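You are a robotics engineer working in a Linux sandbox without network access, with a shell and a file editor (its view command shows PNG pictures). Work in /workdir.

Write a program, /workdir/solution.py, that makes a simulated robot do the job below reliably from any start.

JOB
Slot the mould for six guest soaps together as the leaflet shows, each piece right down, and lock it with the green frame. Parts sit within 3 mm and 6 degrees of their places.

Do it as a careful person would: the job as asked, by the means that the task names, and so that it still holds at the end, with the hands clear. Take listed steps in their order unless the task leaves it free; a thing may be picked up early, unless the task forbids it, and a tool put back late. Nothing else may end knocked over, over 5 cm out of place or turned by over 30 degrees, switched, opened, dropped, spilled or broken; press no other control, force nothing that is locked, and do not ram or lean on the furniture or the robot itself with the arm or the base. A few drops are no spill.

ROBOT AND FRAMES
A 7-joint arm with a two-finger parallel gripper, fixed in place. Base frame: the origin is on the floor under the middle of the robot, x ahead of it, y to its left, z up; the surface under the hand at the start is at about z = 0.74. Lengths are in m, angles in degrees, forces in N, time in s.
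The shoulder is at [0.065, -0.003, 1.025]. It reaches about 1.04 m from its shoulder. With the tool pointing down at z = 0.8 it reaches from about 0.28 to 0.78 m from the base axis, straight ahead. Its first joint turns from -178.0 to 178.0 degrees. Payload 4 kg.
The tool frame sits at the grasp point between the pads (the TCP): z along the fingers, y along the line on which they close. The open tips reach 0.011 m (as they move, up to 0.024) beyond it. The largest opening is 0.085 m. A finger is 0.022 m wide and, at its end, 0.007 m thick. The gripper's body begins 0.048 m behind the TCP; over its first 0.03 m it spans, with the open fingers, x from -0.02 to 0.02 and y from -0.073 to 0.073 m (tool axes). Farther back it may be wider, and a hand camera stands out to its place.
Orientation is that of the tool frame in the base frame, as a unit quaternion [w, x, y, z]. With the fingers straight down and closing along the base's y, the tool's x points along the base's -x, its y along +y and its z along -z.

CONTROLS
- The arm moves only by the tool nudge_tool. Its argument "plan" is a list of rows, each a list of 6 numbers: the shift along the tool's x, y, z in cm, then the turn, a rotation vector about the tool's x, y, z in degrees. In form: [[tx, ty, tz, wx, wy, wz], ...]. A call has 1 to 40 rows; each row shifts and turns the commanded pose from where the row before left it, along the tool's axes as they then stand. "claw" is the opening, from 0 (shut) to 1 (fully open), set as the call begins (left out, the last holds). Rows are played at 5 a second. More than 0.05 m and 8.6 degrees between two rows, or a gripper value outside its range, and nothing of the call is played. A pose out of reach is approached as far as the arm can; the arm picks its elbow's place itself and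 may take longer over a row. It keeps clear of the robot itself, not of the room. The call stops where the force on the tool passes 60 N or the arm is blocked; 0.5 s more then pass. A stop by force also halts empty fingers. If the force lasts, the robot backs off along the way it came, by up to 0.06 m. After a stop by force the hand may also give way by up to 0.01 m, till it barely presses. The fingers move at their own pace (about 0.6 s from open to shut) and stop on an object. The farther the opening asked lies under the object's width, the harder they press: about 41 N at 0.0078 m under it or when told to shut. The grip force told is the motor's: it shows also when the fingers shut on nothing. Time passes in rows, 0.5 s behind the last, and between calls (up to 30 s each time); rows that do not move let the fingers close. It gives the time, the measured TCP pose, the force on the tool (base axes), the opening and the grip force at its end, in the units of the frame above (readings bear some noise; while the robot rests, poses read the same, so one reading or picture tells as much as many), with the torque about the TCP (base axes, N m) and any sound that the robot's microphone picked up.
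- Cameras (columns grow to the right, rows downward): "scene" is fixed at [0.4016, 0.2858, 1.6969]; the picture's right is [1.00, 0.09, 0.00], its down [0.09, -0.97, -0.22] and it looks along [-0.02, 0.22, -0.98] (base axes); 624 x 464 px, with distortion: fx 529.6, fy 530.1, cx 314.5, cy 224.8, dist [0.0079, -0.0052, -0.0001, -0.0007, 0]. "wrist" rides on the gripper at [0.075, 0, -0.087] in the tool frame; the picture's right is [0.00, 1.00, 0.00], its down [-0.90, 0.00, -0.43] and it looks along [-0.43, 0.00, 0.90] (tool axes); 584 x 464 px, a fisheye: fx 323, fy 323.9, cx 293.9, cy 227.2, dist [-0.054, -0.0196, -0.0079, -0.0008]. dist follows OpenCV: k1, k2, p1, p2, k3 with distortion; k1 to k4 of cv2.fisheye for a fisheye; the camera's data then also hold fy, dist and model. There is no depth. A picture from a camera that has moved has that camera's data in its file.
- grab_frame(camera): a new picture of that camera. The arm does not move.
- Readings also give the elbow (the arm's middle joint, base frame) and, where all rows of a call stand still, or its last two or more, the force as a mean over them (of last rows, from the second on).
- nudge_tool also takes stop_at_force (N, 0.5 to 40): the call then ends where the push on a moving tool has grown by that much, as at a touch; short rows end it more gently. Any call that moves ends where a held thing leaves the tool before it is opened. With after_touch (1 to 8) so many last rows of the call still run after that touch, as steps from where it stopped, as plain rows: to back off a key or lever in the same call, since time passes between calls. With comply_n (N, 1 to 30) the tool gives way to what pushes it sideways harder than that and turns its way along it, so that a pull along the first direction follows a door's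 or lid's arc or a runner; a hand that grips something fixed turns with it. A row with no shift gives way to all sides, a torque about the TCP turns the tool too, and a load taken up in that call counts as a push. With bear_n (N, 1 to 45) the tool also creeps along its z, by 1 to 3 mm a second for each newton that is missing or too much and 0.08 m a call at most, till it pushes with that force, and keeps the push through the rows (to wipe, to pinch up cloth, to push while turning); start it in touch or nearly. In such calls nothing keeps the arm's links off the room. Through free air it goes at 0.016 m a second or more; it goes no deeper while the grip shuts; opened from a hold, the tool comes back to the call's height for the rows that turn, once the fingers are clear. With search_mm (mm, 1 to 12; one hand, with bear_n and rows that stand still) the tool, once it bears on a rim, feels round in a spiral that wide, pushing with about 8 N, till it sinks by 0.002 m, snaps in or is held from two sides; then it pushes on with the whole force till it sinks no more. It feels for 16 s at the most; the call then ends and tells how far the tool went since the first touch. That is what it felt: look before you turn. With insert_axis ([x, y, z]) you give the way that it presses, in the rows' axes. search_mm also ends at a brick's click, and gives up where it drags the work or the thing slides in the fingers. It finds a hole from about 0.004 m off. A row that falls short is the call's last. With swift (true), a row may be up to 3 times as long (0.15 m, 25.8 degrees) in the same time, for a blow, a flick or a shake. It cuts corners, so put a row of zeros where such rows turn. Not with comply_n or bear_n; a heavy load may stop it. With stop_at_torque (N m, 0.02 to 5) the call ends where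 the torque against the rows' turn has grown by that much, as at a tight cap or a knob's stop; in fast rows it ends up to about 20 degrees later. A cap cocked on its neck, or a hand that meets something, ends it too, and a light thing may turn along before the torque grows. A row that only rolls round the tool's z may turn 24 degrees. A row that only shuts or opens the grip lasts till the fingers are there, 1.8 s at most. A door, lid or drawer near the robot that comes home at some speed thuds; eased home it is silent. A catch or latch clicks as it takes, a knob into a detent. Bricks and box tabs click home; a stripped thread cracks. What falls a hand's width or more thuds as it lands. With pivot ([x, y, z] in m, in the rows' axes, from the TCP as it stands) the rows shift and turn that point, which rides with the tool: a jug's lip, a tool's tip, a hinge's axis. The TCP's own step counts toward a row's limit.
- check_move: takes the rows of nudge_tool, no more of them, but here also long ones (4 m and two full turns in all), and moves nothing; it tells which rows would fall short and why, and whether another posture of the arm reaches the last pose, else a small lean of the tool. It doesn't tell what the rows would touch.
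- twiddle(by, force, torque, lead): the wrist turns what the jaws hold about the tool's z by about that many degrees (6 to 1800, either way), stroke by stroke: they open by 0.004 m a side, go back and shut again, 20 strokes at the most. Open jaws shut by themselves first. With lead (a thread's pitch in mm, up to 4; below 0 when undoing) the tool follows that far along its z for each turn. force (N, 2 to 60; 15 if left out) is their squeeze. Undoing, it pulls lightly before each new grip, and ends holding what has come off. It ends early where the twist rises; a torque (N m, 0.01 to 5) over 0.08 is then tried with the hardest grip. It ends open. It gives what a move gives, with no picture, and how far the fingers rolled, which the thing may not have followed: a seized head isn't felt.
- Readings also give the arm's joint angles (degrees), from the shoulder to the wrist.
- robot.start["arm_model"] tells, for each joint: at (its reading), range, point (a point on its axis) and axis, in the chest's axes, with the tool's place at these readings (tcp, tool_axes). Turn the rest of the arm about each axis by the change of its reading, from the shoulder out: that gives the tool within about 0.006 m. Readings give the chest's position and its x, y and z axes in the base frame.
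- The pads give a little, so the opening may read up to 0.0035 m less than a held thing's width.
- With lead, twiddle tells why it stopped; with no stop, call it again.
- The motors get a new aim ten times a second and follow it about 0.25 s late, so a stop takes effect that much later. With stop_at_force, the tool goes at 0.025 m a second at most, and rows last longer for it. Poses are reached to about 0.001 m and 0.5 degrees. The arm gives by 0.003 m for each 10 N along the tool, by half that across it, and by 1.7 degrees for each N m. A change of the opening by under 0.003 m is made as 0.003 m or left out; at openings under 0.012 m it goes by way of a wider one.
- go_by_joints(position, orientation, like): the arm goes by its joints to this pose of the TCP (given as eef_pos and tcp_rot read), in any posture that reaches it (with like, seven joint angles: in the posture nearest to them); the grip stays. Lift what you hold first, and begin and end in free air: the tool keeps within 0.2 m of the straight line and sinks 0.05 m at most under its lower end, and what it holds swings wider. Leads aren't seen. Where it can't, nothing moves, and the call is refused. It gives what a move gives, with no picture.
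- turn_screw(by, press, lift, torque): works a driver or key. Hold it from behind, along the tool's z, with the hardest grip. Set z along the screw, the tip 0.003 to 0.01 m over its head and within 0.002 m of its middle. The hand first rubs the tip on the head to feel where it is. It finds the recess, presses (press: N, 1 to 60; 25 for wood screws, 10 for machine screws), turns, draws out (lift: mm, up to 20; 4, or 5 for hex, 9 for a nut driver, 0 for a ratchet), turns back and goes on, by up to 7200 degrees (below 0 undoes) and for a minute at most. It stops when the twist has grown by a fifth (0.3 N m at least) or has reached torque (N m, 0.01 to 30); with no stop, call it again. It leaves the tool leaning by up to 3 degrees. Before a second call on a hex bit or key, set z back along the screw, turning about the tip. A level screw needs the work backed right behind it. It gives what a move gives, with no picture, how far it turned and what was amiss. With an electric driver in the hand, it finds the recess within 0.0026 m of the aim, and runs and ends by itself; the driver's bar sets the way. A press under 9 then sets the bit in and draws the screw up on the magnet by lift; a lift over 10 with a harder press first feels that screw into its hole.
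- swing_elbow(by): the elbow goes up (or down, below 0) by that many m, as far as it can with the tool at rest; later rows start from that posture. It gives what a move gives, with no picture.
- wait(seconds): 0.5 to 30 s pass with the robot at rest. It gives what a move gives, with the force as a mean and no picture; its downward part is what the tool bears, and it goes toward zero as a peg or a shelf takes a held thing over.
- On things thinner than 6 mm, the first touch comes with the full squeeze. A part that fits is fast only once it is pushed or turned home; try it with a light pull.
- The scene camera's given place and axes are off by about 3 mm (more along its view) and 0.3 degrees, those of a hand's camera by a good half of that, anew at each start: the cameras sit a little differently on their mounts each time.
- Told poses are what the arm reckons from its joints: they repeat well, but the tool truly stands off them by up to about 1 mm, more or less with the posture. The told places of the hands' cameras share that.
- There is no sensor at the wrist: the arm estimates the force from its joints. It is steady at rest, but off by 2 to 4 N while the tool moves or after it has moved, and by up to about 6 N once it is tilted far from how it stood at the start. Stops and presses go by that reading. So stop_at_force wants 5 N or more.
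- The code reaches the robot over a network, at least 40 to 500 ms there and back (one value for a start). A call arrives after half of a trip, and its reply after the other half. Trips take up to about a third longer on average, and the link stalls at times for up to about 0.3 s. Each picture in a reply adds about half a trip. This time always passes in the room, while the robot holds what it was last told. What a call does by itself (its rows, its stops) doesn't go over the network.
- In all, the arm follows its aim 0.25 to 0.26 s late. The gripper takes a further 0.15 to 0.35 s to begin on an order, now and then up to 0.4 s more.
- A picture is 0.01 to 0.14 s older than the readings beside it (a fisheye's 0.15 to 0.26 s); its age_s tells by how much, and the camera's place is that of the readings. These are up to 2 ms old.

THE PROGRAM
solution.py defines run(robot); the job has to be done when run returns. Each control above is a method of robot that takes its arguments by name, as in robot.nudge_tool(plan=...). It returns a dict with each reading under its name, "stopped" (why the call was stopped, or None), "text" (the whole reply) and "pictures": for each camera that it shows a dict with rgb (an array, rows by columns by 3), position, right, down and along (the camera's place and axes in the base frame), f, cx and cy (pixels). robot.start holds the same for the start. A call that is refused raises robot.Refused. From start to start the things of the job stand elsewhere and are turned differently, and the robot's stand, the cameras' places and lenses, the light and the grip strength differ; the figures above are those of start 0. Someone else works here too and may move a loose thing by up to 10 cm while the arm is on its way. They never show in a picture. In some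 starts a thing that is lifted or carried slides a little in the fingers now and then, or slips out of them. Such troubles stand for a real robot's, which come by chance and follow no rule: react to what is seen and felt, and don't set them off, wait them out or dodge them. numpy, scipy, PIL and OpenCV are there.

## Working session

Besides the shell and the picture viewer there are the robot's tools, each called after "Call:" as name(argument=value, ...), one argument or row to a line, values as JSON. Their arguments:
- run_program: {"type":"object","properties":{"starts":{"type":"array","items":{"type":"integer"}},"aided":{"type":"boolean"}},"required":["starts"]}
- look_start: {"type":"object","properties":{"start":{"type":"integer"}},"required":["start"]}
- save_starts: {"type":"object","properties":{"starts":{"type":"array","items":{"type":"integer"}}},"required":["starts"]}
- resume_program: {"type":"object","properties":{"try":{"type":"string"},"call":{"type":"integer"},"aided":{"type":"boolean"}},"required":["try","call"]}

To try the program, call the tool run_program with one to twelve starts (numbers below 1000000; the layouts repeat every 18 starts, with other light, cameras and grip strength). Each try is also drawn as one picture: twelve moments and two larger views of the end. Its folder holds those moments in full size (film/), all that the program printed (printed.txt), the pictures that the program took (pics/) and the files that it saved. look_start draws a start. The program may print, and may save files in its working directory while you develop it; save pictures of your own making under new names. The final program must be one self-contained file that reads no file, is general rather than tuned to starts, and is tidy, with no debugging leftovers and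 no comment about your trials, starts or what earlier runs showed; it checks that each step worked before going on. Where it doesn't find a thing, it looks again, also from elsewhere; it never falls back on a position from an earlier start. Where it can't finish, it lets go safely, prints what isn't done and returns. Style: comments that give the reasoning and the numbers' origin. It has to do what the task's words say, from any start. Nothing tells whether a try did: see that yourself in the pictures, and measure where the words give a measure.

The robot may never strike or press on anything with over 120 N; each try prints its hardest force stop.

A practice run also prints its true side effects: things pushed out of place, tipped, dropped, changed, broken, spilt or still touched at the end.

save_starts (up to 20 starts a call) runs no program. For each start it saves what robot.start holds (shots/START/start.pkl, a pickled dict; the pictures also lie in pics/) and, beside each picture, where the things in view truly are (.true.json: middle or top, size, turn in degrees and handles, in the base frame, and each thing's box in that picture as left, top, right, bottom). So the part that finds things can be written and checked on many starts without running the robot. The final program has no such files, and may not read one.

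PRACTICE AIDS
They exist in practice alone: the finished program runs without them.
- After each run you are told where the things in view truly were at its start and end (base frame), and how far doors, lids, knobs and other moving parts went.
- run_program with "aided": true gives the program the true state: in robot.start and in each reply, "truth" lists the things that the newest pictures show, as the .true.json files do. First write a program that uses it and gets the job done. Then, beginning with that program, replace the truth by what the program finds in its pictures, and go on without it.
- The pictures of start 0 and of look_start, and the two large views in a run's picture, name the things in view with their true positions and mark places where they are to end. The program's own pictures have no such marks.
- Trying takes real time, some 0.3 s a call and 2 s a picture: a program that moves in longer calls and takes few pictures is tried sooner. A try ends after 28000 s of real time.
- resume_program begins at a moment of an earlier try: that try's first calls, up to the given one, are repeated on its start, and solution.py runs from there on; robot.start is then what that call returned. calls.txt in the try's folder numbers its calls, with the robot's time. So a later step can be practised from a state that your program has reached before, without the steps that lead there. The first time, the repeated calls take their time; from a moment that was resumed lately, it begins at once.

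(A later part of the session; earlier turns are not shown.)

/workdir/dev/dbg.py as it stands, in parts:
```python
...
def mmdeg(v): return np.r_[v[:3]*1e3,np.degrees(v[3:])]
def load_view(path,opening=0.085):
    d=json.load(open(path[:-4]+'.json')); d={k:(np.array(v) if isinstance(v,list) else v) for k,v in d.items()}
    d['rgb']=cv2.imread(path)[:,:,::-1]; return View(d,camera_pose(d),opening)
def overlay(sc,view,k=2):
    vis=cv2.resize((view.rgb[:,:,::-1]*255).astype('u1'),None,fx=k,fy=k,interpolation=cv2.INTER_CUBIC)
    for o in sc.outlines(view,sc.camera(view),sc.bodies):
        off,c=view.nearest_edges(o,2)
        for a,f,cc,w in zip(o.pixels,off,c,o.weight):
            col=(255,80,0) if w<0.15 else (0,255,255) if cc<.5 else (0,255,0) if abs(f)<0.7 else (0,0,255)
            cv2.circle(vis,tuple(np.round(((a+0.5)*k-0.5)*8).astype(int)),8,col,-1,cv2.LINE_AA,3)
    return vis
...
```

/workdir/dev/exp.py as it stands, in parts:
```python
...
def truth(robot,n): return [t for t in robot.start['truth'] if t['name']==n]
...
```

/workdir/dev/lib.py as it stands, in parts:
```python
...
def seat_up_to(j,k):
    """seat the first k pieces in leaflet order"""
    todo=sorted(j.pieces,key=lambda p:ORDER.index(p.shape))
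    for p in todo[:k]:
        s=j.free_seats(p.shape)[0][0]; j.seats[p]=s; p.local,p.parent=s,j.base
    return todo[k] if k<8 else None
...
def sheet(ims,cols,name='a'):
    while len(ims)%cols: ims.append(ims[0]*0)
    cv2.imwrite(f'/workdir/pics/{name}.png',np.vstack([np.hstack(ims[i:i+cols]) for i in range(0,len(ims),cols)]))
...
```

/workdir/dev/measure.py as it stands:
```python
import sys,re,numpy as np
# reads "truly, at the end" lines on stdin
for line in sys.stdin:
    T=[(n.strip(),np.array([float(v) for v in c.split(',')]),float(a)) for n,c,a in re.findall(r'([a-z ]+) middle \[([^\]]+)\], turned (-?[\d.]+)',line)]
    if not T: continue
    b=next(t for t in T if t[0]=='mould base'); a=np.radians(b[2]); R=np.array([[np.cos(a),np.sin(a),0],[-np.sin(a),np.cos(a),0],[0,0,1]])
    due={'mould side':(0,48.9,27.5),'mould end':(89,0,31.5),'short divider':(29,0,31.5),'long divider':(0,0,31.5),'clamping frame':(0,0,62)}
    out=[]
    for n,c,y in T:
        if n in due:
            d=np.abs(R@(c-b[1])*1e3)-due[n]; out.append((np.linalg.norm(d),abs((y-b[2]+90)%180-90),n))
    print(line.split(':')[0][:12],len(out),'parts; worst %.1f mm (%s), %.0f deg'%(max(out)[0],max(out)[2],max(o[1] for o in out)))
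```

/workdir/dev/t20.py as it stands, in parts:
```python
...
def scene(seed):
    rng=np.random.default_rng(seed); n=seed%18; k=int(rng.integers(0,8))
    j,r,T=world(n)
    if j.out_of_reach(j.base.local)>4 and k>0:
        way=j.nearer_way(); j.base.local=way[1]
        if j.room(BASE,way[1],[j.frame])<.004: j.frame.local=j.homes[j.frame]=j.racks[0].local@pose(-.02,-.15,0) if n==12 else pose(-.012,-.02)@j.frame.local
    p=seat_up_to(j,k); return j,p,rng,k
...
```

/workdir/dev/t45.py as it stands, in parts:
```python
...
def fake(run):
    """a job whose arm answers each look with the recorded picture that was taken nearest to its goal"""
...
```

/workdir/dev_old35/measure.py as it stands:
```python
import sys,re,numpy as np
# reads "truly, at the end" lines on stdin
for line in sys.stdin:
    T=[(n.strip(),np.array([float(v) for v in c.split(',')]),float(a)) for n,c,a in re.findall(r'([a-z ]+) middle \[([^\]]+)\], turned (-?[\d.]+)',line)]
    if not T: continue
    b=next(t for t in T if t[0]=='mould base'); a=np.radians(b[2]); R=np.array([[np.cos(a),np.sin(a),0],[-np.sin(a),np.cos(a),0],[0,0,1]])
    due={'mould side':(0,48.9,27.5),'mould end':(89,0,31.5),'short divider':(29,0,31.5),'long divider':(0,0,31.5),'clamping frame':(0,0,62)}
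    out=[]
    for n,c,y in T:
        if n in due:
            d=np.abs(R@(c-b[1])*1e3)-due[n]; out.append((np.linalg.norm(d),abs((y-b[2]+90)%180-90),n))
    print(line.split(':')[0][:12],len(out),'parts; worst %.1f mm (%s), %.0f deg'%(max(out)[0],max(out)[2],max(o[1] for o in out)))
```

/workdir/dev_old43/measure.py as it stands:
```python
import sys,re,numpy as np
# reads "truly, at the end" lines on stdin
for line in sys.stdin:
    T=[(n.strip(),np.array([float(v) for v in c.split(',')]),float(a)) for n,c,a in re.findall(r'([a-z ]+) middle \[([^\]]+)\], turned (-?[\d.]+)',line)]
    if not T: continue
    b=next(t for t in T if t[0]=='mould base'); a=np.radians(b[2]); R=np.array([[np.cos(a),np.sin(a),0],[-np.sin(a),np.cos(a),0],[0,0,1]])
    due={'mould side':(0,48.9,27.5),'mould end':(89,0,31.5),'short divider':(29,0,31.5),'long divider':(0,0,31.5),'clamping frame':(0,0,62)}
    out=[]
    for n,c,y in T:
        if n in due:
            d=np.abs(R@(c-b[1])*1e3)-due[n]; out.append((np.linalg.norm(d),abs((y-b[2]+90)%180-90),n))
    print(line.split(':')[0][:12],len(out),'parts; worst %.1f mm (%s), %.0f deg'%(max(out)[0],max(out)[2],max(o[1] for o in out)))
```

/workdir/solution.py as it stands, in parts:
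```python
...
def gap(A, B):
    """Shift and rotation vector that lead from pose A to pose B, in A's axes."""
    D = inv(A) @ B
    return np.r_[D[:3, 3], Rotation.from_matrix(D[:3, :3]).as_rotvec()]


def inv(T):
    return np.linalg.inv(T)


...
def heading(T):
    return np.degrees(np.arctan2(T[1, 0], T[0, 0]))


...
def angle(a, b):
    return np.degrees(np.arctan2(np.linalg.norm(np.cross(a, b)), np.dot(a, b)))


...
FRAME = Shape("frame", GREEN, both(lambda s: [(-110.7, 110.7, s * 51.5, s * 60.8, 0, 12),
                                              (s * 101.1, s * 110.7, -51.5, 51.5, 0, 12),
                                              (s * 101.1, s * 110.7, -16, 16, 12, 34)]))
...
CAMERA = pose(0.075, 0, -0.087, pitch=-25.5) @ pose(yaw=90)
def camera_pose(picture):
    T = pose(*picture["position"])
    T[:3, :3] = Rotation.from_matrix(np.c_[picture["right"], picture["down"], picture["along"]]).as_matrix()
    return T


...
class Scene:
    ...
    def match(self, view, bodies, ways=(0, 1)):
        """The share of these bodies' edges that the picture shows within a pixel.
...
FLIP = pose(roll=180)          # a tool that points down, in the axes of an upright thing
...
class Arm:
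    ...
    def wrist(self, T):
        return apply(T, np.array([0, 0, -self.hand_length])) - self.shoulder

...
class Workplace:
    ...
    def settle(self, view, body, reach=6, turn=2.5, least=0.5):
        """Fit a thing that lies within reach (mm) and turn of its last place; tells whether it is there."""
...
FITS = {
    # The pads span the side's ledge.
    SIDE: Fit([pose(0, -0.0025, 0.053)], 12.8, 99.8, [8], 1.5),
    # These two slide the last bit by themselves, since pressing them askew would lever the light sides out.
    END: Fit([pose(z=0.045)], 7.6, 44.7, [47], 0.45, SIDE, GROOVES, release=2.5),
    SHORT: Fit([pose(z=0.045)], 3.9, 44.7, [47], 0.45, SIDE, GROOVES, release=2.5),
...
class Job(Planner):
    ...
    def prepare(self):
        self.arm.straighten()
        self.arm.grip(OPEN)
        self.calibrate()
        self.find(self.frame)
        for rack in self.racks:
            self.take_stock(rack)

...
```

View /workdir/runs/044_start1012/film.png

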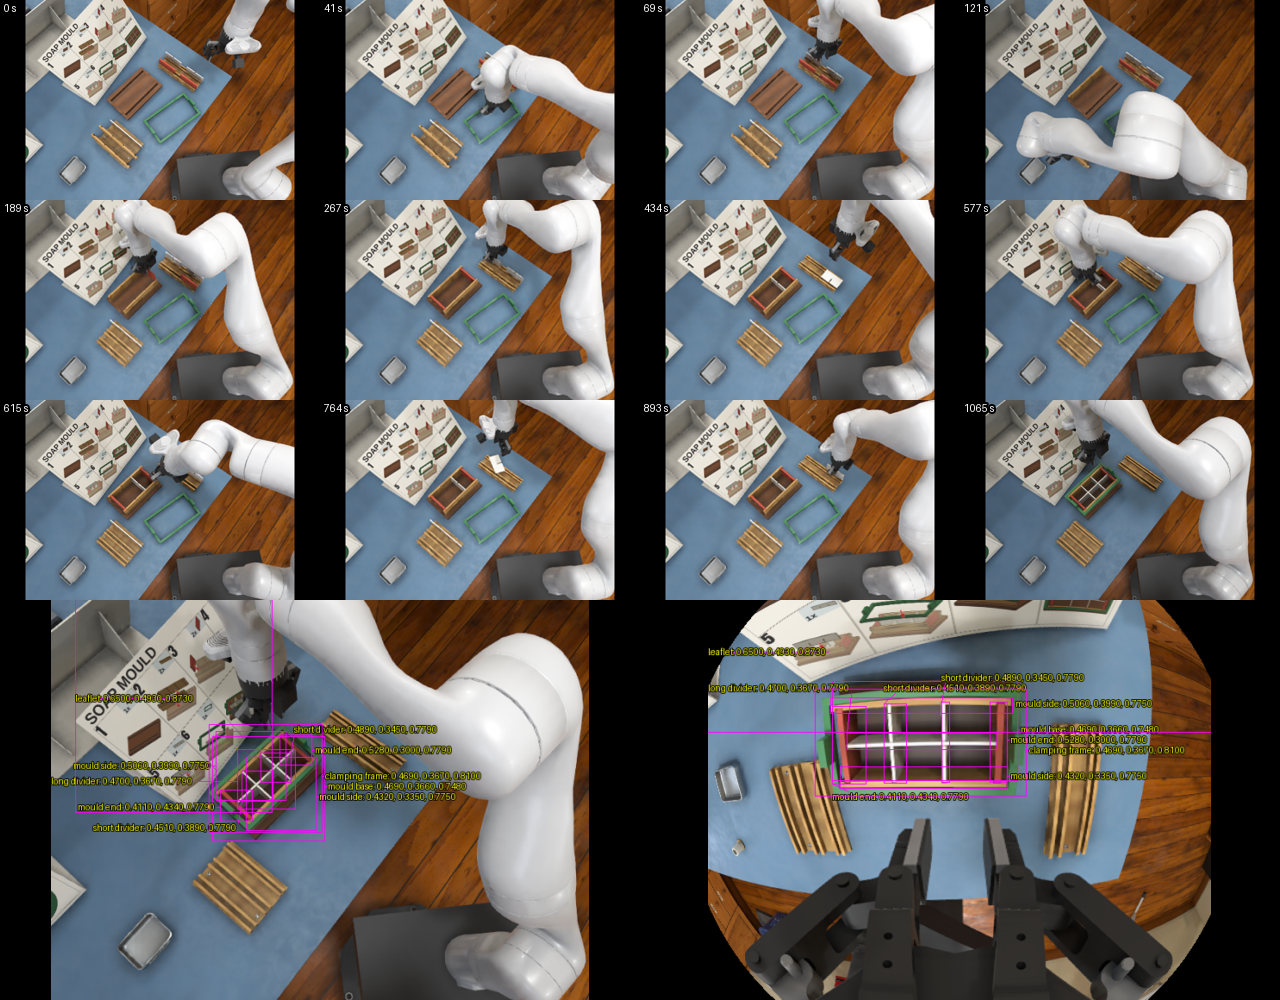

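View /workdir/runs/044_start1013/film.png

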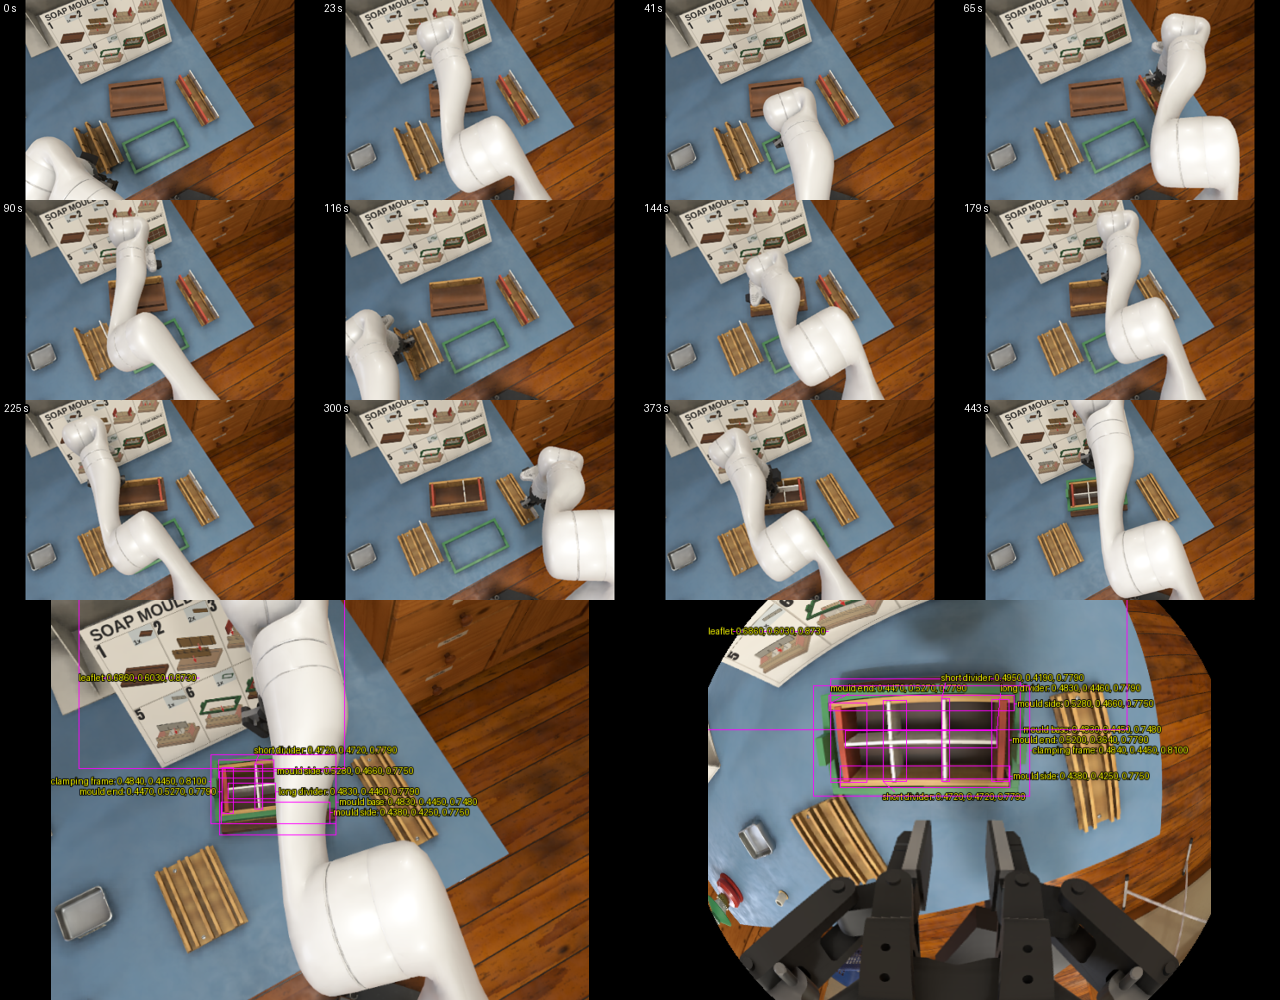

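View /workdir/runs/044_start1014/film.png

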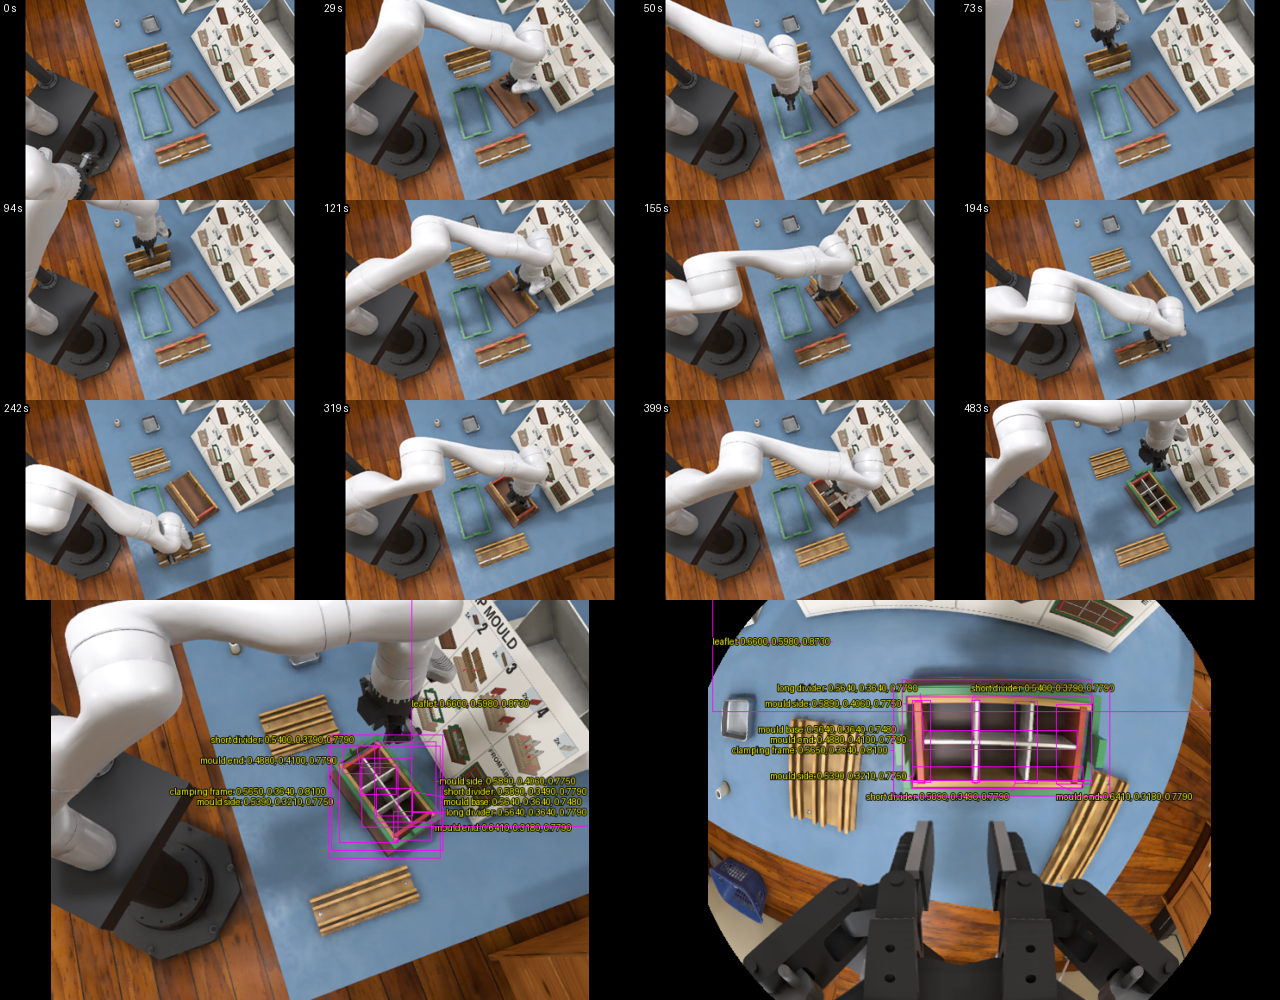

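View /workdir/runs/044_start1015/film.png

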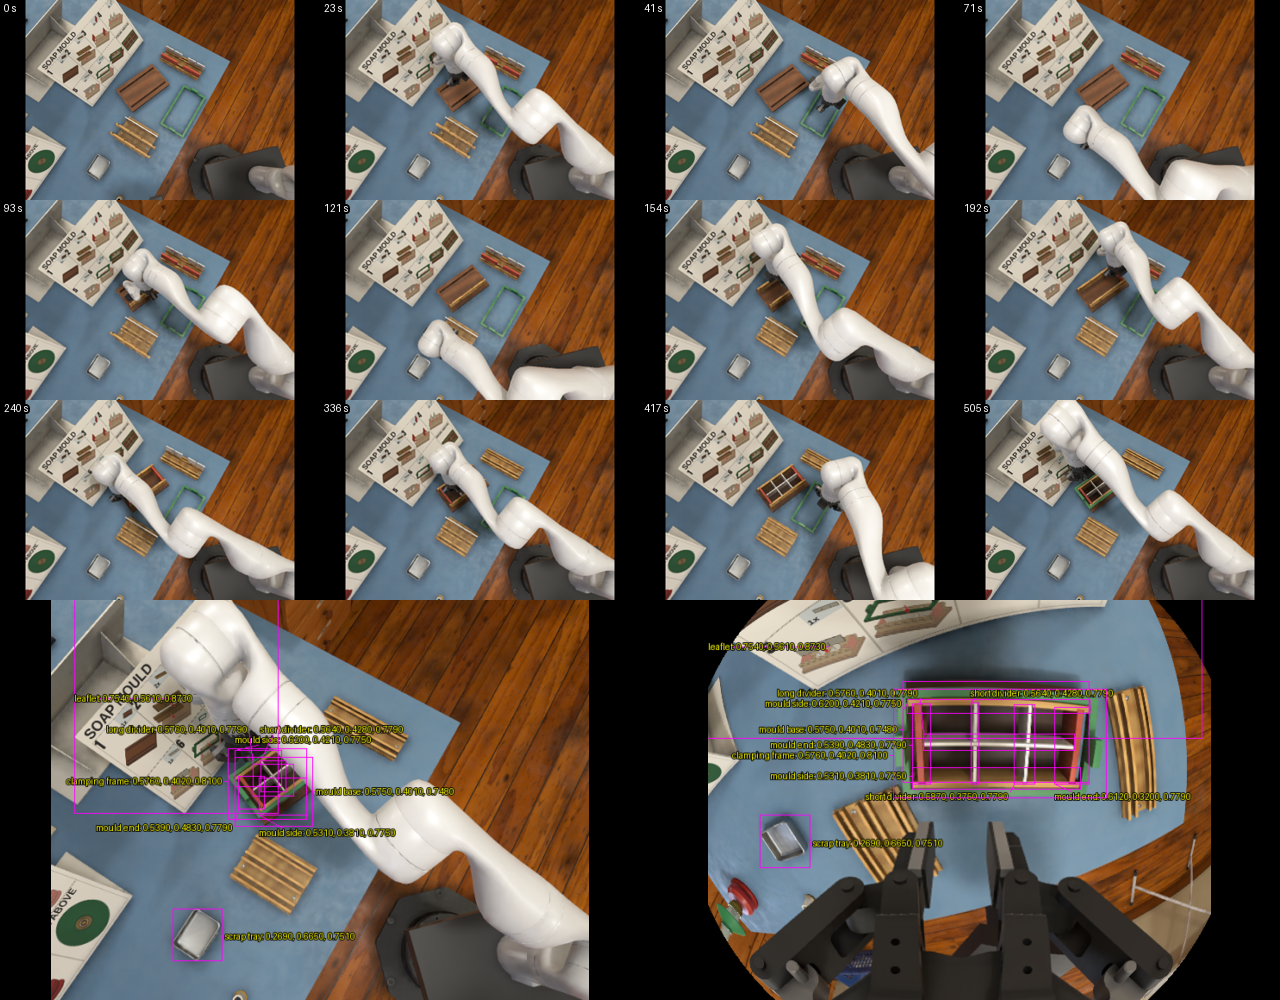

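```bash
cd /workdir; cat > /tmp/m44.txt <<'E'
1012: mould base middle [0.469, 0.366, 0.748], turned -49.0 degrees; mould side middle [0.432, 0.335, 0.775], turned -49.0 degrees; mould side middle [0.506, 0.399, 0.775], turned 131.0 degrees; mould end middle [0.411, 0.434, 0.779], turned -49.0 degrees; mould end middle [0.528, 0.3, 0.779], turned -49.0 degrees; short divider middle [0.451, 0.389, 0.779], turned -49.0 degrees; short divider middle [0.489, 0.345, 0.779], turned -49.0 degrees; long divider middle [0.47, 0.367, 0.779], turned -49.0 degrees; clamping frame middle [0.469, 0.367, 0.81], turned 131.0 degrees
1013: mould base middle [0.483, 0.445, 0.748], turned 114.0 degrees; mould side middle [0.438, 0.425, 0.775], turned -66.0 degrees; mould side middle [0.528, 0.466, 0.775], turned 114.0 degrees; mould end middle [0.447, 0.527, 0.779], turned -66.0 degrees; mould end middle [0.52, 0.364, 0.779], turned -66.0 degrees; short divider middle [0.472, 0.472, 0.779], turned -66.0 degrees; short divider middle [0.495, 0.419, 0.779], turned -66.0 degrees; long divider middle [0.483, 0.446, 0.779], turned 114.0 degrees; clamping frame middle [0.484, 0.445, 0.81], turned -66.0 degrees
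1014: mould base middle [0.564, 0.364, 0.748], turned -31.0 degrees; mould side middle [0.539, 0.321, 0.775], turned -31.0 degrees; mould side middle [0.589, 0.406, 0.775], turned 149.0 degrees; mould end middle [0.488, 0.41, 0.779], turned -31.0 degrees; mould end middle [0.641, 0.318, 0.779], turned -31.0 degrees; short divider middle [0.54, 0.379, 0.779], turned -31.0 degrees; short divider middle [0.589, 0.349, 0.779], turned -31.0 degrees; long divider middle [0.564, 0.364, 0.779], turned -32.0 degrees; clamping frame middle [0.565, 0.364, 0.81], turned -31.0 degrees
1015: mould base middle [0.575, 0.401, 0.748], turned -66.0 degrees; mould side middle [0.62, 0.421, 0.775], turned 114.0 degrees; mould side middle [0.531, 0.381, 0.775], turned -66.0 degrees; mould end middle [0.539, 0.483, 0.779], turned -66.0 degrees; mould end middle [0.612, 0.32, 0.779], turned -66.0 degrees; short divider middle [0.564, 0.428, 0.779], turned -66.0 degrees; short divider middle [0.587, 0.375, 0.779], turned -66.0 degrees; long divider middle [0.576, 0.401, 0.779], turned 114.0 degrees; clamping frame middle [0.576, 0.402, 0.81], turned -66.0 degrees
E
python3 dev/measure.py < /tmp/m44.txt; df -h /workdir | tail -1
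```

```text
1012 8 parts; worst 1.6 mm (short divider), 0 deg
1013 8 parts; worst 1.3 mm (mould side), 0 deg
1014 8 parts; worst 1.2 mm (mould side), 1 deg
1015 8 parts; worst 1.4 mm (clamping frame), 0 deg
/dev/vda        252G  3.8G   78G   5% /
```

```bash
cd /tmp/scratch; cat /workdir/dev/t41.py; sed -n 268,300p /workdir/runs/044_start1015/calls.txt; python3 - <<'E'
exec(open('/workdir/dev/lib.py').read())
run='044_start1015'
for f in sorted(glob.glob(f'/workdir/runs/{run}/pics/*wrist.json'))[-18:]:
    n=int(os.path.basename(f)[:3]); d=json.load(open(f)); T=camera_pose(d)@inv(CAMERA); print(n,(T[:3,3]*1e3).round(1),round(heading(T),1),round(angle(T[:3,2],[0,0,-1]),1))
E
sed -n 725,975p /workdir/solution.py
```

```text
exec(open('/workdir/dev/lib.py').read())
fs=sorted(glob.glob('/workdir/runs/%s/pics/*.png'%sys.argv[1]))
fs=[f for f in fs if int(sys.argv[2])<=int(os.path.basename(f)[:3])<=int(sys.argv[3])]
ims=[]
for f in fs:
    im=cv2.resize(cv2.imread(f),(365,290),interpolation=cv2.INTER_AREA); cv2.putText(im,os.path.basename(f)[:3],(10,30),0,1,(0,255,255),2); ims.append(im)
sheet(ims,5,'a')
268 394.5 s nudge_tool
269 395.7 s wait
270 395.9 s grab_frame
271 400.9 s nudge_tool
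272 402.1 s wait
273 402.3 s grab_frame
274 403.7 s nudge_tool
275 406.1 s nudge_tool
276 407.4 s nudge_tool
277 408.9 s nudge_tool
278 410.4 s nudge_tool
279 415.4 s nudge_tool
280 416.6 s wait
281 416.8 s grab_frame
282 421.1 s nudge_tool
283 422.3 s wait
284 422.5 s grab_frame
285 426.8 s nudge_tool
286 428.0 s wait
287 428.2 s grab_frame
288 444.3 s nudge_tool
289 445.5 s wait
290 445.7 s grab_frame
291 450.0 s nudge_tool
292 451.2 s wait
293 451.4 s grab_frame
294 455.7 s nudge_tool
295 456.9 s wait
296 457.1 s grab_frame
297 463.0 s nudge_tool
298 464.2 s wait
299 464.4 s grab_frame
300 465.8 s nudge_tool
301 [576.9 401.5 801.4] 113.9 15.2
305 [571.5 412.2 843.4] 113.9 15.2
309 [517.2 388.2 889.9] 113.9 15.2
312 [347.4 316.5 817.8] 44.6 0.0
321 [422.  241.6 910.8] -56.2 0.1
324 [422.2 241.4 909.8] 33.8 0.3
327 [422.5 242.1 910.3] 123.6 0.2
331 [575.1 402.  900. ] -52.1 0.4
334 [576.2 400.6 900.4] 38.2 0.3
337 [576.6 400.8 899.5] 128.2 0.1
340 [379.2 354.7 816.9] 44.3 0.3
348 [533.1 498.5 864.2] 23.8 0.1
351 [531.7 501.  842.2] 23.8 2.5
354 [532.2 500.9 833.9] 24.3 2.6
358 [533.6 497.4 834.3] 24.3 0.7
363 [533.8 498.5 829.3] 24.1 0.3
367 [533.6 498.  873.3] 24.1 0.3
370 [557.4 443.7 890.9] 24.1 0.3
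FLIP = pose(roll=180)          # a tool that points down, in the axes of an upright thing
TRAVEL_Z = TABLE_Z + 0.145     # the mould's 63 mm, the 55 mm of a held side, and the 25 mm that it may slide
SWING_Z = TABLE_Z + 0.26       # a move by the joints may sink by 5 cm, and it swings a long piece wide
STILL = [0.0] * 6


class Dropped(Exception):
    """The held piece has left the fingers."""


class Arm:
    """Absolute tool poses on top of nudge_tool, whose rows add up from the last commanded pose."""

    def __init__(self, robot):
        self.robot = robot
        self.reading, self.seen = robot.start, None
        self.aim = self.tool
        self.holding = False
        self.errors = []
        self.camera_at(robot.start["pictures"]["wrist"])
        model = robot.start["arm_model"]
        points = np.array(model["point"])
        self.shoulder = np.array(robot.start["chest position"]) + [points[0, 0], points[0, 1], points[1, 2]]
        self.upper, self.fore = np.linalg.norm(points[[3, 5]] - points[[1, 3]], axis=1)
        self.hand_length = np.linalg.norm(np.array(model["tcp"]) - points[5])

    @property
    def tool(self):
        """The tool's pose; a hand picture tells its turn ten times finer than the readings do."""
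        if self.seen is not None:
            return self.seen
        w, x, y, z = self.reading["tcp_rot"]
        T = pose(*self.reading["eef_pos"])
        T[:3, :3] = Rotation.from_quat([x, y, z, w]).as_matrix()
        return T

    @property
    def opening(self):
        return self.reading["width"]

    @property
    def upthrust(self):
        return self.reading["wrist_force"][2]

    def check_hold(self):
        # The thinnest piece keeps the fingers about 3 mm apart.
        if self.holding and (self.opening < 1.2 * MM or "left the tool" in (self.reading["stopped"] or "")):
            raise Dropped

    def camera_at(self, picture):
        """The hand camera's pose in the frame of the tool's readings.

        Its told pose is off from those by a shift and a turn that stay the same in the room, a millimetre
        and a tenth of a degree or so. The mean over all pictures takes the readings' rounding out of them.
        """
        told, due = camera_pose(picture), self.tool @ CAMERA
        self.errors.append(np.r_[(due - told)[:3, 3], Rotation.from_matrix((due @ inv(told))[:3, :3]).as_rotvec()])
        error = twist(np.mean(self.errors, axis=0))
        told[:3, :3] = error[:3, :3] @ told[:3, :3]
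        return pose(*error[:3, 3]) @ told

    def look(self, camera="wrist"):
        # A picture is up to 0.26 s old and the arm creeps on for a moment, so let it come to rest first.
        self.reading, self.seen = self.robot.wait(seconds=0.5), None
        self.check_hold()
        reply = self.robot.grab_frame(camera=camera)
        picture = reply["pictures"][camera]
        view = View(picture, self.camera_at(picture) if camera == "wrist" else camera_pose(picture), self.opening)
        self.seen = view.tool
        return view

    # ------------------------------------------------------------ reach

    def wrist(self, T):
        return apply(T, np.array([0, 0, -self.hand_length])) - self.shoulder

    def spare(self, T):
        """How much longer the arm is than this pose needs."""
        return self.upper + self.fore - np.linalg.norm(self.wrist(T))

    def swivel(self, T):
        """The last joint's angle at a pose that points down, with the elbow straight up; it ends at 175."""
        x, y, _ = self.wrist(T)
        return wrap(heading(T) - np.arctan2(y, x) / DEG)

    def joints(self, T):
        """The joint angles at any pose, with the elbow straight up and the wrist bent its usual way."""
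        x, y, z = wrist = self.wrist(T)
        upper, fore, bearing = self.upper, self.fore, np.arctan2(y, x) / DEG
        elbow = np.arccos(np.clip((wrist @ wrist - upper ** 2 - fore ** 2) / (2 * upper * fore), -1, 1))
        lift = np.arctan2(np.hypot(x, y), z) - np.arctan2(fore * np.sin(elbow), upper + fore * np.cos(elbow))
        forearm = pose(yaw=bearing, pitch=(lift + elbow) / DEG)
        roll, bend, spin = Rotation.from_matrix((inv(forearm) @ T)[:3, :3]).as_euler("ZYZ", degrees=True)
        return np.array([bearing, lift / DEG, 0, elbow / DEG, -roll, bend, wrap(180 - spin)])

    def forward(self, joints):
        """The tool's pose at these joint angles."""
        bearing, lift, swing, elbow, roll, bend, spin = joints
        return (pose(*self.shoulder, bearing, lift) @ pose(0, 0, self.upper, -swing, elbow)
                @ pose(0, 0, self.fore, -roll, bend) @ pose(0, 0, self.hand_length, 180 - spin))

    def within_reach(self, T):
        """The pose, drawn in towards the shoulder as far as it must be to leave the elbow a little bent."""
        wrist = self.wrist(T)
        most = np.sqrt(max((self.upper + self.fore - 0.008) ** 2 - wrist[2] ** 2, 0.01))
        return pose(*(wrist[:2] * min(0, most / np.hypot(*wrist[:2]) - 1))) @ T

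    def aloft(self, T):
        return self.within_reach(raised(T, max(0, SWING_Z - T[2, 3])))

    def manages(self, T):
        """Whether the arm can come down to a pose from aloft with some degrees left in every joint,
        and without the wrist coming straight, where it would spin round. Moves by the joints don't go
        behind the shoulder."""
        if self.spare(T) < 0.01 or self.wrist(T)[0] < 0:
            return False
        low, high = self.joints(T), self.joints(self.aloft(T))
        return (np.abs(low - high).max() < 60
                and all(j[3] < 138 and 12 < j[5] < 114 and np.abs(j).max() < 166 for j in (low, high)))

    # ------------------------------------------------------------ moves

    def play(self, rows, **options):
        """Play rows; tells whether they ran to their end."""
        for first in range(0, len(rows), 40):
            plan = rows[first:first + 40]
            self.reading, self.seen = self.robot.nudge_tool(plan=plan, **options), None
            path = [self.aim]
            for row in plan:
                start, way = path[-1], np.r_[np.divide(row[:3], 100), np.multiply(row[3:], DEG)]
                path += [start @ twist(way * share) for share in (0.25, 0.5, 0.75, 1)]
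            self.aim = path[-1]
            done = not self.reading["stopped"] and "out of reach" not in self.reading["text"]
            if not done:
                # After a touch the commanded pose stays on the rows' line, as far along as the tool got.
                misses = [np.linalg.norm(gap(T, self.tool) * [1, 1, 1, 0.1, 0.1, 0.1]) for T in path]
                self.aim = path[np.argmin(misses)] if min(misses) < 3 * MM else self.tool
            self.check_hold()
            if not done:
                return False
        return True

    def move(self, *poses, step=0.04, turn=7.0, **options):
        """Go through these poses in straight lines, by at most step and turn a row."""
        rows, here = [], self.aim
        for goal in poses:
            start, way = here, gap(here, goal)
            count = int(max(1, np.ceil(np.linalg.norm(way[:3]) / step),
                            np.ceil(np.linalg.norm(way[3:]) / DEG / turn)))
            for k in range(1, count + 1):
                there = start @ twist(way * k / count)
                row = gap(here, there)
                rows.append([float(v) for v in np.r_[row[:3] * 100, row[3:] / DEG]])
                here = there
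        return self.play(rows + [STILL], **options)

    def grip(self, opening):
        self.holding = False
        self.play([STILL], claw=claw(opening))

    def trim(self):
        """In free air, learn from where the tool landed.

        The arm lands in steps of about a millimetre, so only half of a small miss is taken for real.
        """
        miss = gap(self.aim, self.tool)
        small = np.linalg.norm(miss[:3]) < 1.3 * MM and np.linalg.norm(miss[3:]) < 0.7 * DEG
        self.aim = self.aim @ twist(miss * (0.5 if small else 1))

    def halfway(self, joints):
        """A posture half way to these joint angles, in which the tool stays over the straight line."""
        mean = (self.reading["joint angles"] + joints) / 2
        middle = raised((self.tool + self.forward(joints)) / 2, 0.04)[:3, 3]

        def posture(angles):
            return np.r_[angles[:2], 0, angles[2], mean[4:]]
        return posture(least_squares(lambda angles: self.forward(posture(angles))[:3, 3] - middle,
                                     [mean[0], 20, 90], bounds=([-175, -30, 10], [175, 70, 135])).x)

    def swing(self, joints, splits=3):
        """Go by the joints to a posture in free air; tells whether the arm got there with its elbow up.
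        A way that is refused is gone in two halves."""
        goal = self.forward(joints)
        try:
            self.reading, self.seen = self.robot.go_by_joints(
                position=goal[:3, 3].tolist(), like=joints.tolist(),
                orientation=np.roll(Rotation.from_matrix(goal[:3, :3]).as_quat(), 1).tolist()), None
        except self.robot.Refused:
            return splits > 0 and self.swing(self.halfway(joints), splits - 1) and self.swing(joints, splits - 1)
        self.aim = self.tool
        self.check_hold()
        return np.linalg.norm(gap(goal, self.tool)[:3]) < 0.01 and abs(self.reading["joint angles"][2]) < 30

    def straighten(self):
        """Bring the arm into its plain posture: pointing down at half reach, with room in every joint."""
        return self.swing(np.array([np.clip(self.joints(self.tool)[0], -85, 85), 19, 0, 79, 0, 82, 90]))

    def reach_round(self, goal, **options):
        """Up, round by the joints, and down. Straight lines between poses that lean far would wind the wrist up."""
        self.move(self.aloft(self.aim), **options)
        over = self.joints(self.aloft(goal))
        if not (self.swing(over) or self.straighten() and self.swing(over)):
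            return False
        done = self.move(goal, step=0.02)
        self.trim()
        return done

    def travel(self, goal, pivot=np.eye(4), **options):
        """Up, across and down to a pose, turning the way round that keeps the last joint off its end.

        The pivot, a pose in the tool frame, goes across in a straight line.
        """
        if angle(self.aim[:3, 2], [0, 0, -1]) > 28 and self.reach_round(self.within_reach(goal), **options):
            return True
        here = self.aim
        height = max(TRAVEL_Z, here[2, 3], goal[2, 3])
        first, last = raised(here, height - here[2, 3]) @ pivot, raised(goal, height - goal[2, 3]) @ pivot
        swivel, joint = self.swivel(here), self.reading["joint angles"][6]
        if abs(swivel - joint) > 180:
            swivel += 360 * np.sign(joint - swivel)
        orbit = wrap(heading(goal) - self.swivel(goal) - heading(here) + self.swivel(here))
        turn = self.swivel(goal) - swivel + orbit
        lean = Rotation.from_matrix((inv(pose(yaw=turn) @ here) @ goal)[:3, :3]).as_rotvec()
        count = int(max(1, np.ceil(np.linalg.norm(last[:3, 3] - first[:3, 3]) / 0.03), np.ceil(abs(turn) / 6.5)))
        poses = []
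        for share in np.linspace(0, 1, count + 1):
            T = pose(yaw=turn * share) @ here @ twist(np.r_[0, 0, 0, lean * share]) @ pivot
            T[:3, 3] = first[:3, 3] + share * (last[:3, 3] - first[:3, 3])
            poses.append(self.within_reach(T @ inv(pivot)))
        done = self.move(*poses, self.within_reach(goal), step=0.04, turn=8.0, **options)
        self.trim()
        return done


# ---------------------------------------------------------------- the work place

# The leaflet's steps 2 to 6, with the seats in the base's axes.
STEPS = [(SIDE, [pose(yaw=a) @ pose(0, -0.0464, 0.008) for a in (0, 180)]),
         (END, [pose(x, 0, 0.016, yaw=90) for x in (0.089, -0.089)]),
         (SHORT, [pose(x, 0, 0.016, yaw=90) for x in (0.029, -0.029)]),
         (LONG, [pose(z=0.016)]),
         (FRAME, [pose(z=0.053)])]
ORDER = [shape for shape, _ in STEPS]

ON_TABLE = spread(5, 5, 0.4, 0.1, 0.1, 3)
IN_RACK = spread(3, 3, 0.5, 0.5, 0.1, 1)
IN_MOULD = spread(0.3, 0.5, 0.15, 0.7, 0.1, 0.4)
PLAY = spread(1.2, 1.5, 0, 0, 0, 1.5)
SLACK = spread(0.15, 0.15, 0.15, 0.02, 0.02, 0.02)     # between the told places of two hand pictures
GAP = 1.5 * MM        # between the hand and other things: the errors of arm and camera together
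TIPPED = pose(z=0.0005, roll=7)       # a side pushed past its balance rests so on its groove's outer rim
```

```bash
cd /tmp/scratch; cat > /workdir/dev/t60.py <<'E'
exec(open('/workdir/dev/t45.py').read().split("if __name__")[0])
run='044_start1015'; j,truth=fake(run); j.prepare(); V=lambda n,o=.026:load_view(f'/workdir/runs/{run}/pics/{n:03d}_wrist.png',o)
print('frame vs truth',mmdeg(gap(truth.frame.local,j.frame.local)))
seat_up_to(j,7); ims=[]
for n in (312,324,340):
    v=V(n); was=j.frame.local; ok=j.settle(v,j.frame); print(n,ok,mmdeg(gap(was,j.frame.local)).round(1),'%.2f'%j.scene.match(v,[j.frame]),'tool in frame',mmdeg(gap(j.frame.local@FLIP,v.tool)).round(1)); ims.append(overlay(j.scene,v,1))
for n in (312,324,340): ims.append(cv2.imread(f'/workdir/runs/{run}/pics/{n:03d}_wrist.png'))
sheet(ims,3)
print([mmdeg(gap(FLIP,g)).round(1) for g in FITS[FRAME].grips],FITS[FRAME].thickness)
E
python3 /workdir/dev/t60.py; sed -n 1272,1330p /workdir/solution.py; ls /workdir/runs/044_start1015/film; cat /workdir/runs/044_start1015/pics/312_wrist.json | head -c 1500
```

```text
frame vs truth [  1.34   0.25  -0.05   0.07  -0.15 179.7 ]
312 True [-0.   0.1 -0.1 -0.   0.2  0.2] 0.95 tool in frame [105.9   0.4 -78.3   0.2  -0.   90.3]
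324 False [ 0.  0.  0.  0. -0.  0.] 0.00 tool in frame [  -0.4    0.6 -169.9    0.1   -0.3  101. ]
340 False [ 0.  0.  0.  0. -0.  0.] 0.02 tool in frame [110.5  49.9 -77.2   0.1  -0.2  90.6]
[array([ 105.9,    0. ,  -37. , -127.3,  127.3,    0. ]), array([-105.9,    0. ,  -37. , -127.3,  127.3,    0. ])] 0.0096

OPEN = 0.026          # leaves 6 mm round the thickest grip and still fits into a cell of the mould
SPARE = 0.014         # of the arm's length is kept in hand, so that the elbow never locks straight


class Fit:
    """How a kind of piece is held and how it enters the mould; lengths are given in mm.

    grips: places for the TCP; thickness: what the pads close on; half: how far its ends are from its
    middle; rims: heights over its seat at which it can be caught; lead: how far it is shifted lengthwise
    to bring one end clear; guide and marks: the parts that receive it, and where; lean: the hand's best
    lean; release: the height at which it is let go; leeway: how exactly it sits between the pads.
    """

    def __init__(self, grips, thickness, half, rims, lead, guide=None, marks=(), lean=0, release=-1.5,
                 leeway=spread(0.25, 0.7, 1.2, 0.05, 0.3, 0.3)):
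        self.grips, self.guide, self.lean, self.leeway = grips, guide, lean, leeway
        self.thickness, self.half, self.lead, self.release = np.multiply([thickness, half, lead, release], MM)
        self.rims, self.marks = np.multiply(rims, MM), np.multiply(marks, MM)


GROOVES = [(44.7, 0, 47), (-44.7, 0, 47)]
FITS = {
    # The pads span the side's ledge.
    SIDE: Fit([pose(0, -0.0025, 0.053)], 12.8, 99.8, [8], 1.5),
    # These two slide the last bit by themselves, since pressing them askew would lever the light sides out.
    END: Fit([pose(z=0.045)], 7.6, 44.7, [47], 0.45, SIDE, GROOVES, release=2.5),
    SHORT: Fit([pose(z=0.045)], 3.9, 44.7, [47], 0.45, SIDE, GROOVES, release=2.5),
    # With the hand leaning, its camera sees past the long divider to the slots under it.
    LONG: Fit([pose(z=0.045)], 3.9, 84.2, [47, 23], 1.2, SHORT, [(29, 0, 35), (-29, 0, 35)], lean=15),
    # Held by a tab, so high that the inner finger stays above the mould's end. It fits round the mould,
    # so it is shifted the other way.
    FRAME: Fit([pose(s * 0.1059, 0, 0.037, yaw=90) for s in (1, -1)], 9.6, 101.1, [10], -1.2, SIDE,
               [(x, y, 10) for x in (100, -100) for y in (50, -50)], leeway=spread(1.5, 0.7, 2, 2, 2, 0.7)),
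}


def holds(shape, most=15):
    """Tool poses on an upright piece, with their lean: leaning about the closing line lends the arm reach."""
    return [(grip @ pose(yaw=turn, pitch=lean) @ FLIP, lean) for grip in FITS[shape].grips
            for turn in (0, 180) for lean in sorted(range(-most, most + 1, 5), key=abs)]


# A way to take a stray. Its tool poses, in the piece's axes: where the open fingers go, where they shut,
# and where they are once the pads have squared the piece up.
Grasp = namedtuple("Grasp", "cost entry shut squared opening width")


def stations(half):
    """Places along an edge of this half length at which the 22 mm wide pads lie on it whole, and its two
    ends, which may be all that stands out of a heap."""
    count = int((half - 0.009) / 0.014)
    return np.r_[-half, np.arange(-count, count + 1) * 0.014, half]


@lru_cache(maxsize=None)
def face_grasps(shape, edge=0, leans=(0, 20, -20, 40, -40, 55, -55)):
    """Grasps on a plate's faces, over its top edge (0), an end (90, -90) or its bottom edge (180).

00_0s.png
01_23s.png
02_41s.png
03_71s.png
04_93s.png
05_121s.png
06_154s.png
07_192s.png
08_240s.png
09_336s.png
10_417s.png
11_505s.png
{"position": [0.4008, 0.3692, 0.9048], "right": [0.7021, -0.7122, 0.0006], "down": [-0.6428, -0.6334, 0.4308], "along": [-0.3064, -0.3028, -0.9025], "f": 323.0, "cx": 293.9, "cy": 227.2, "fy": 323.9, "dist": [-0.054, -0.0196, -0.0079, -0.0008], "model": "fisheye", "age_s": 0.161}
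```

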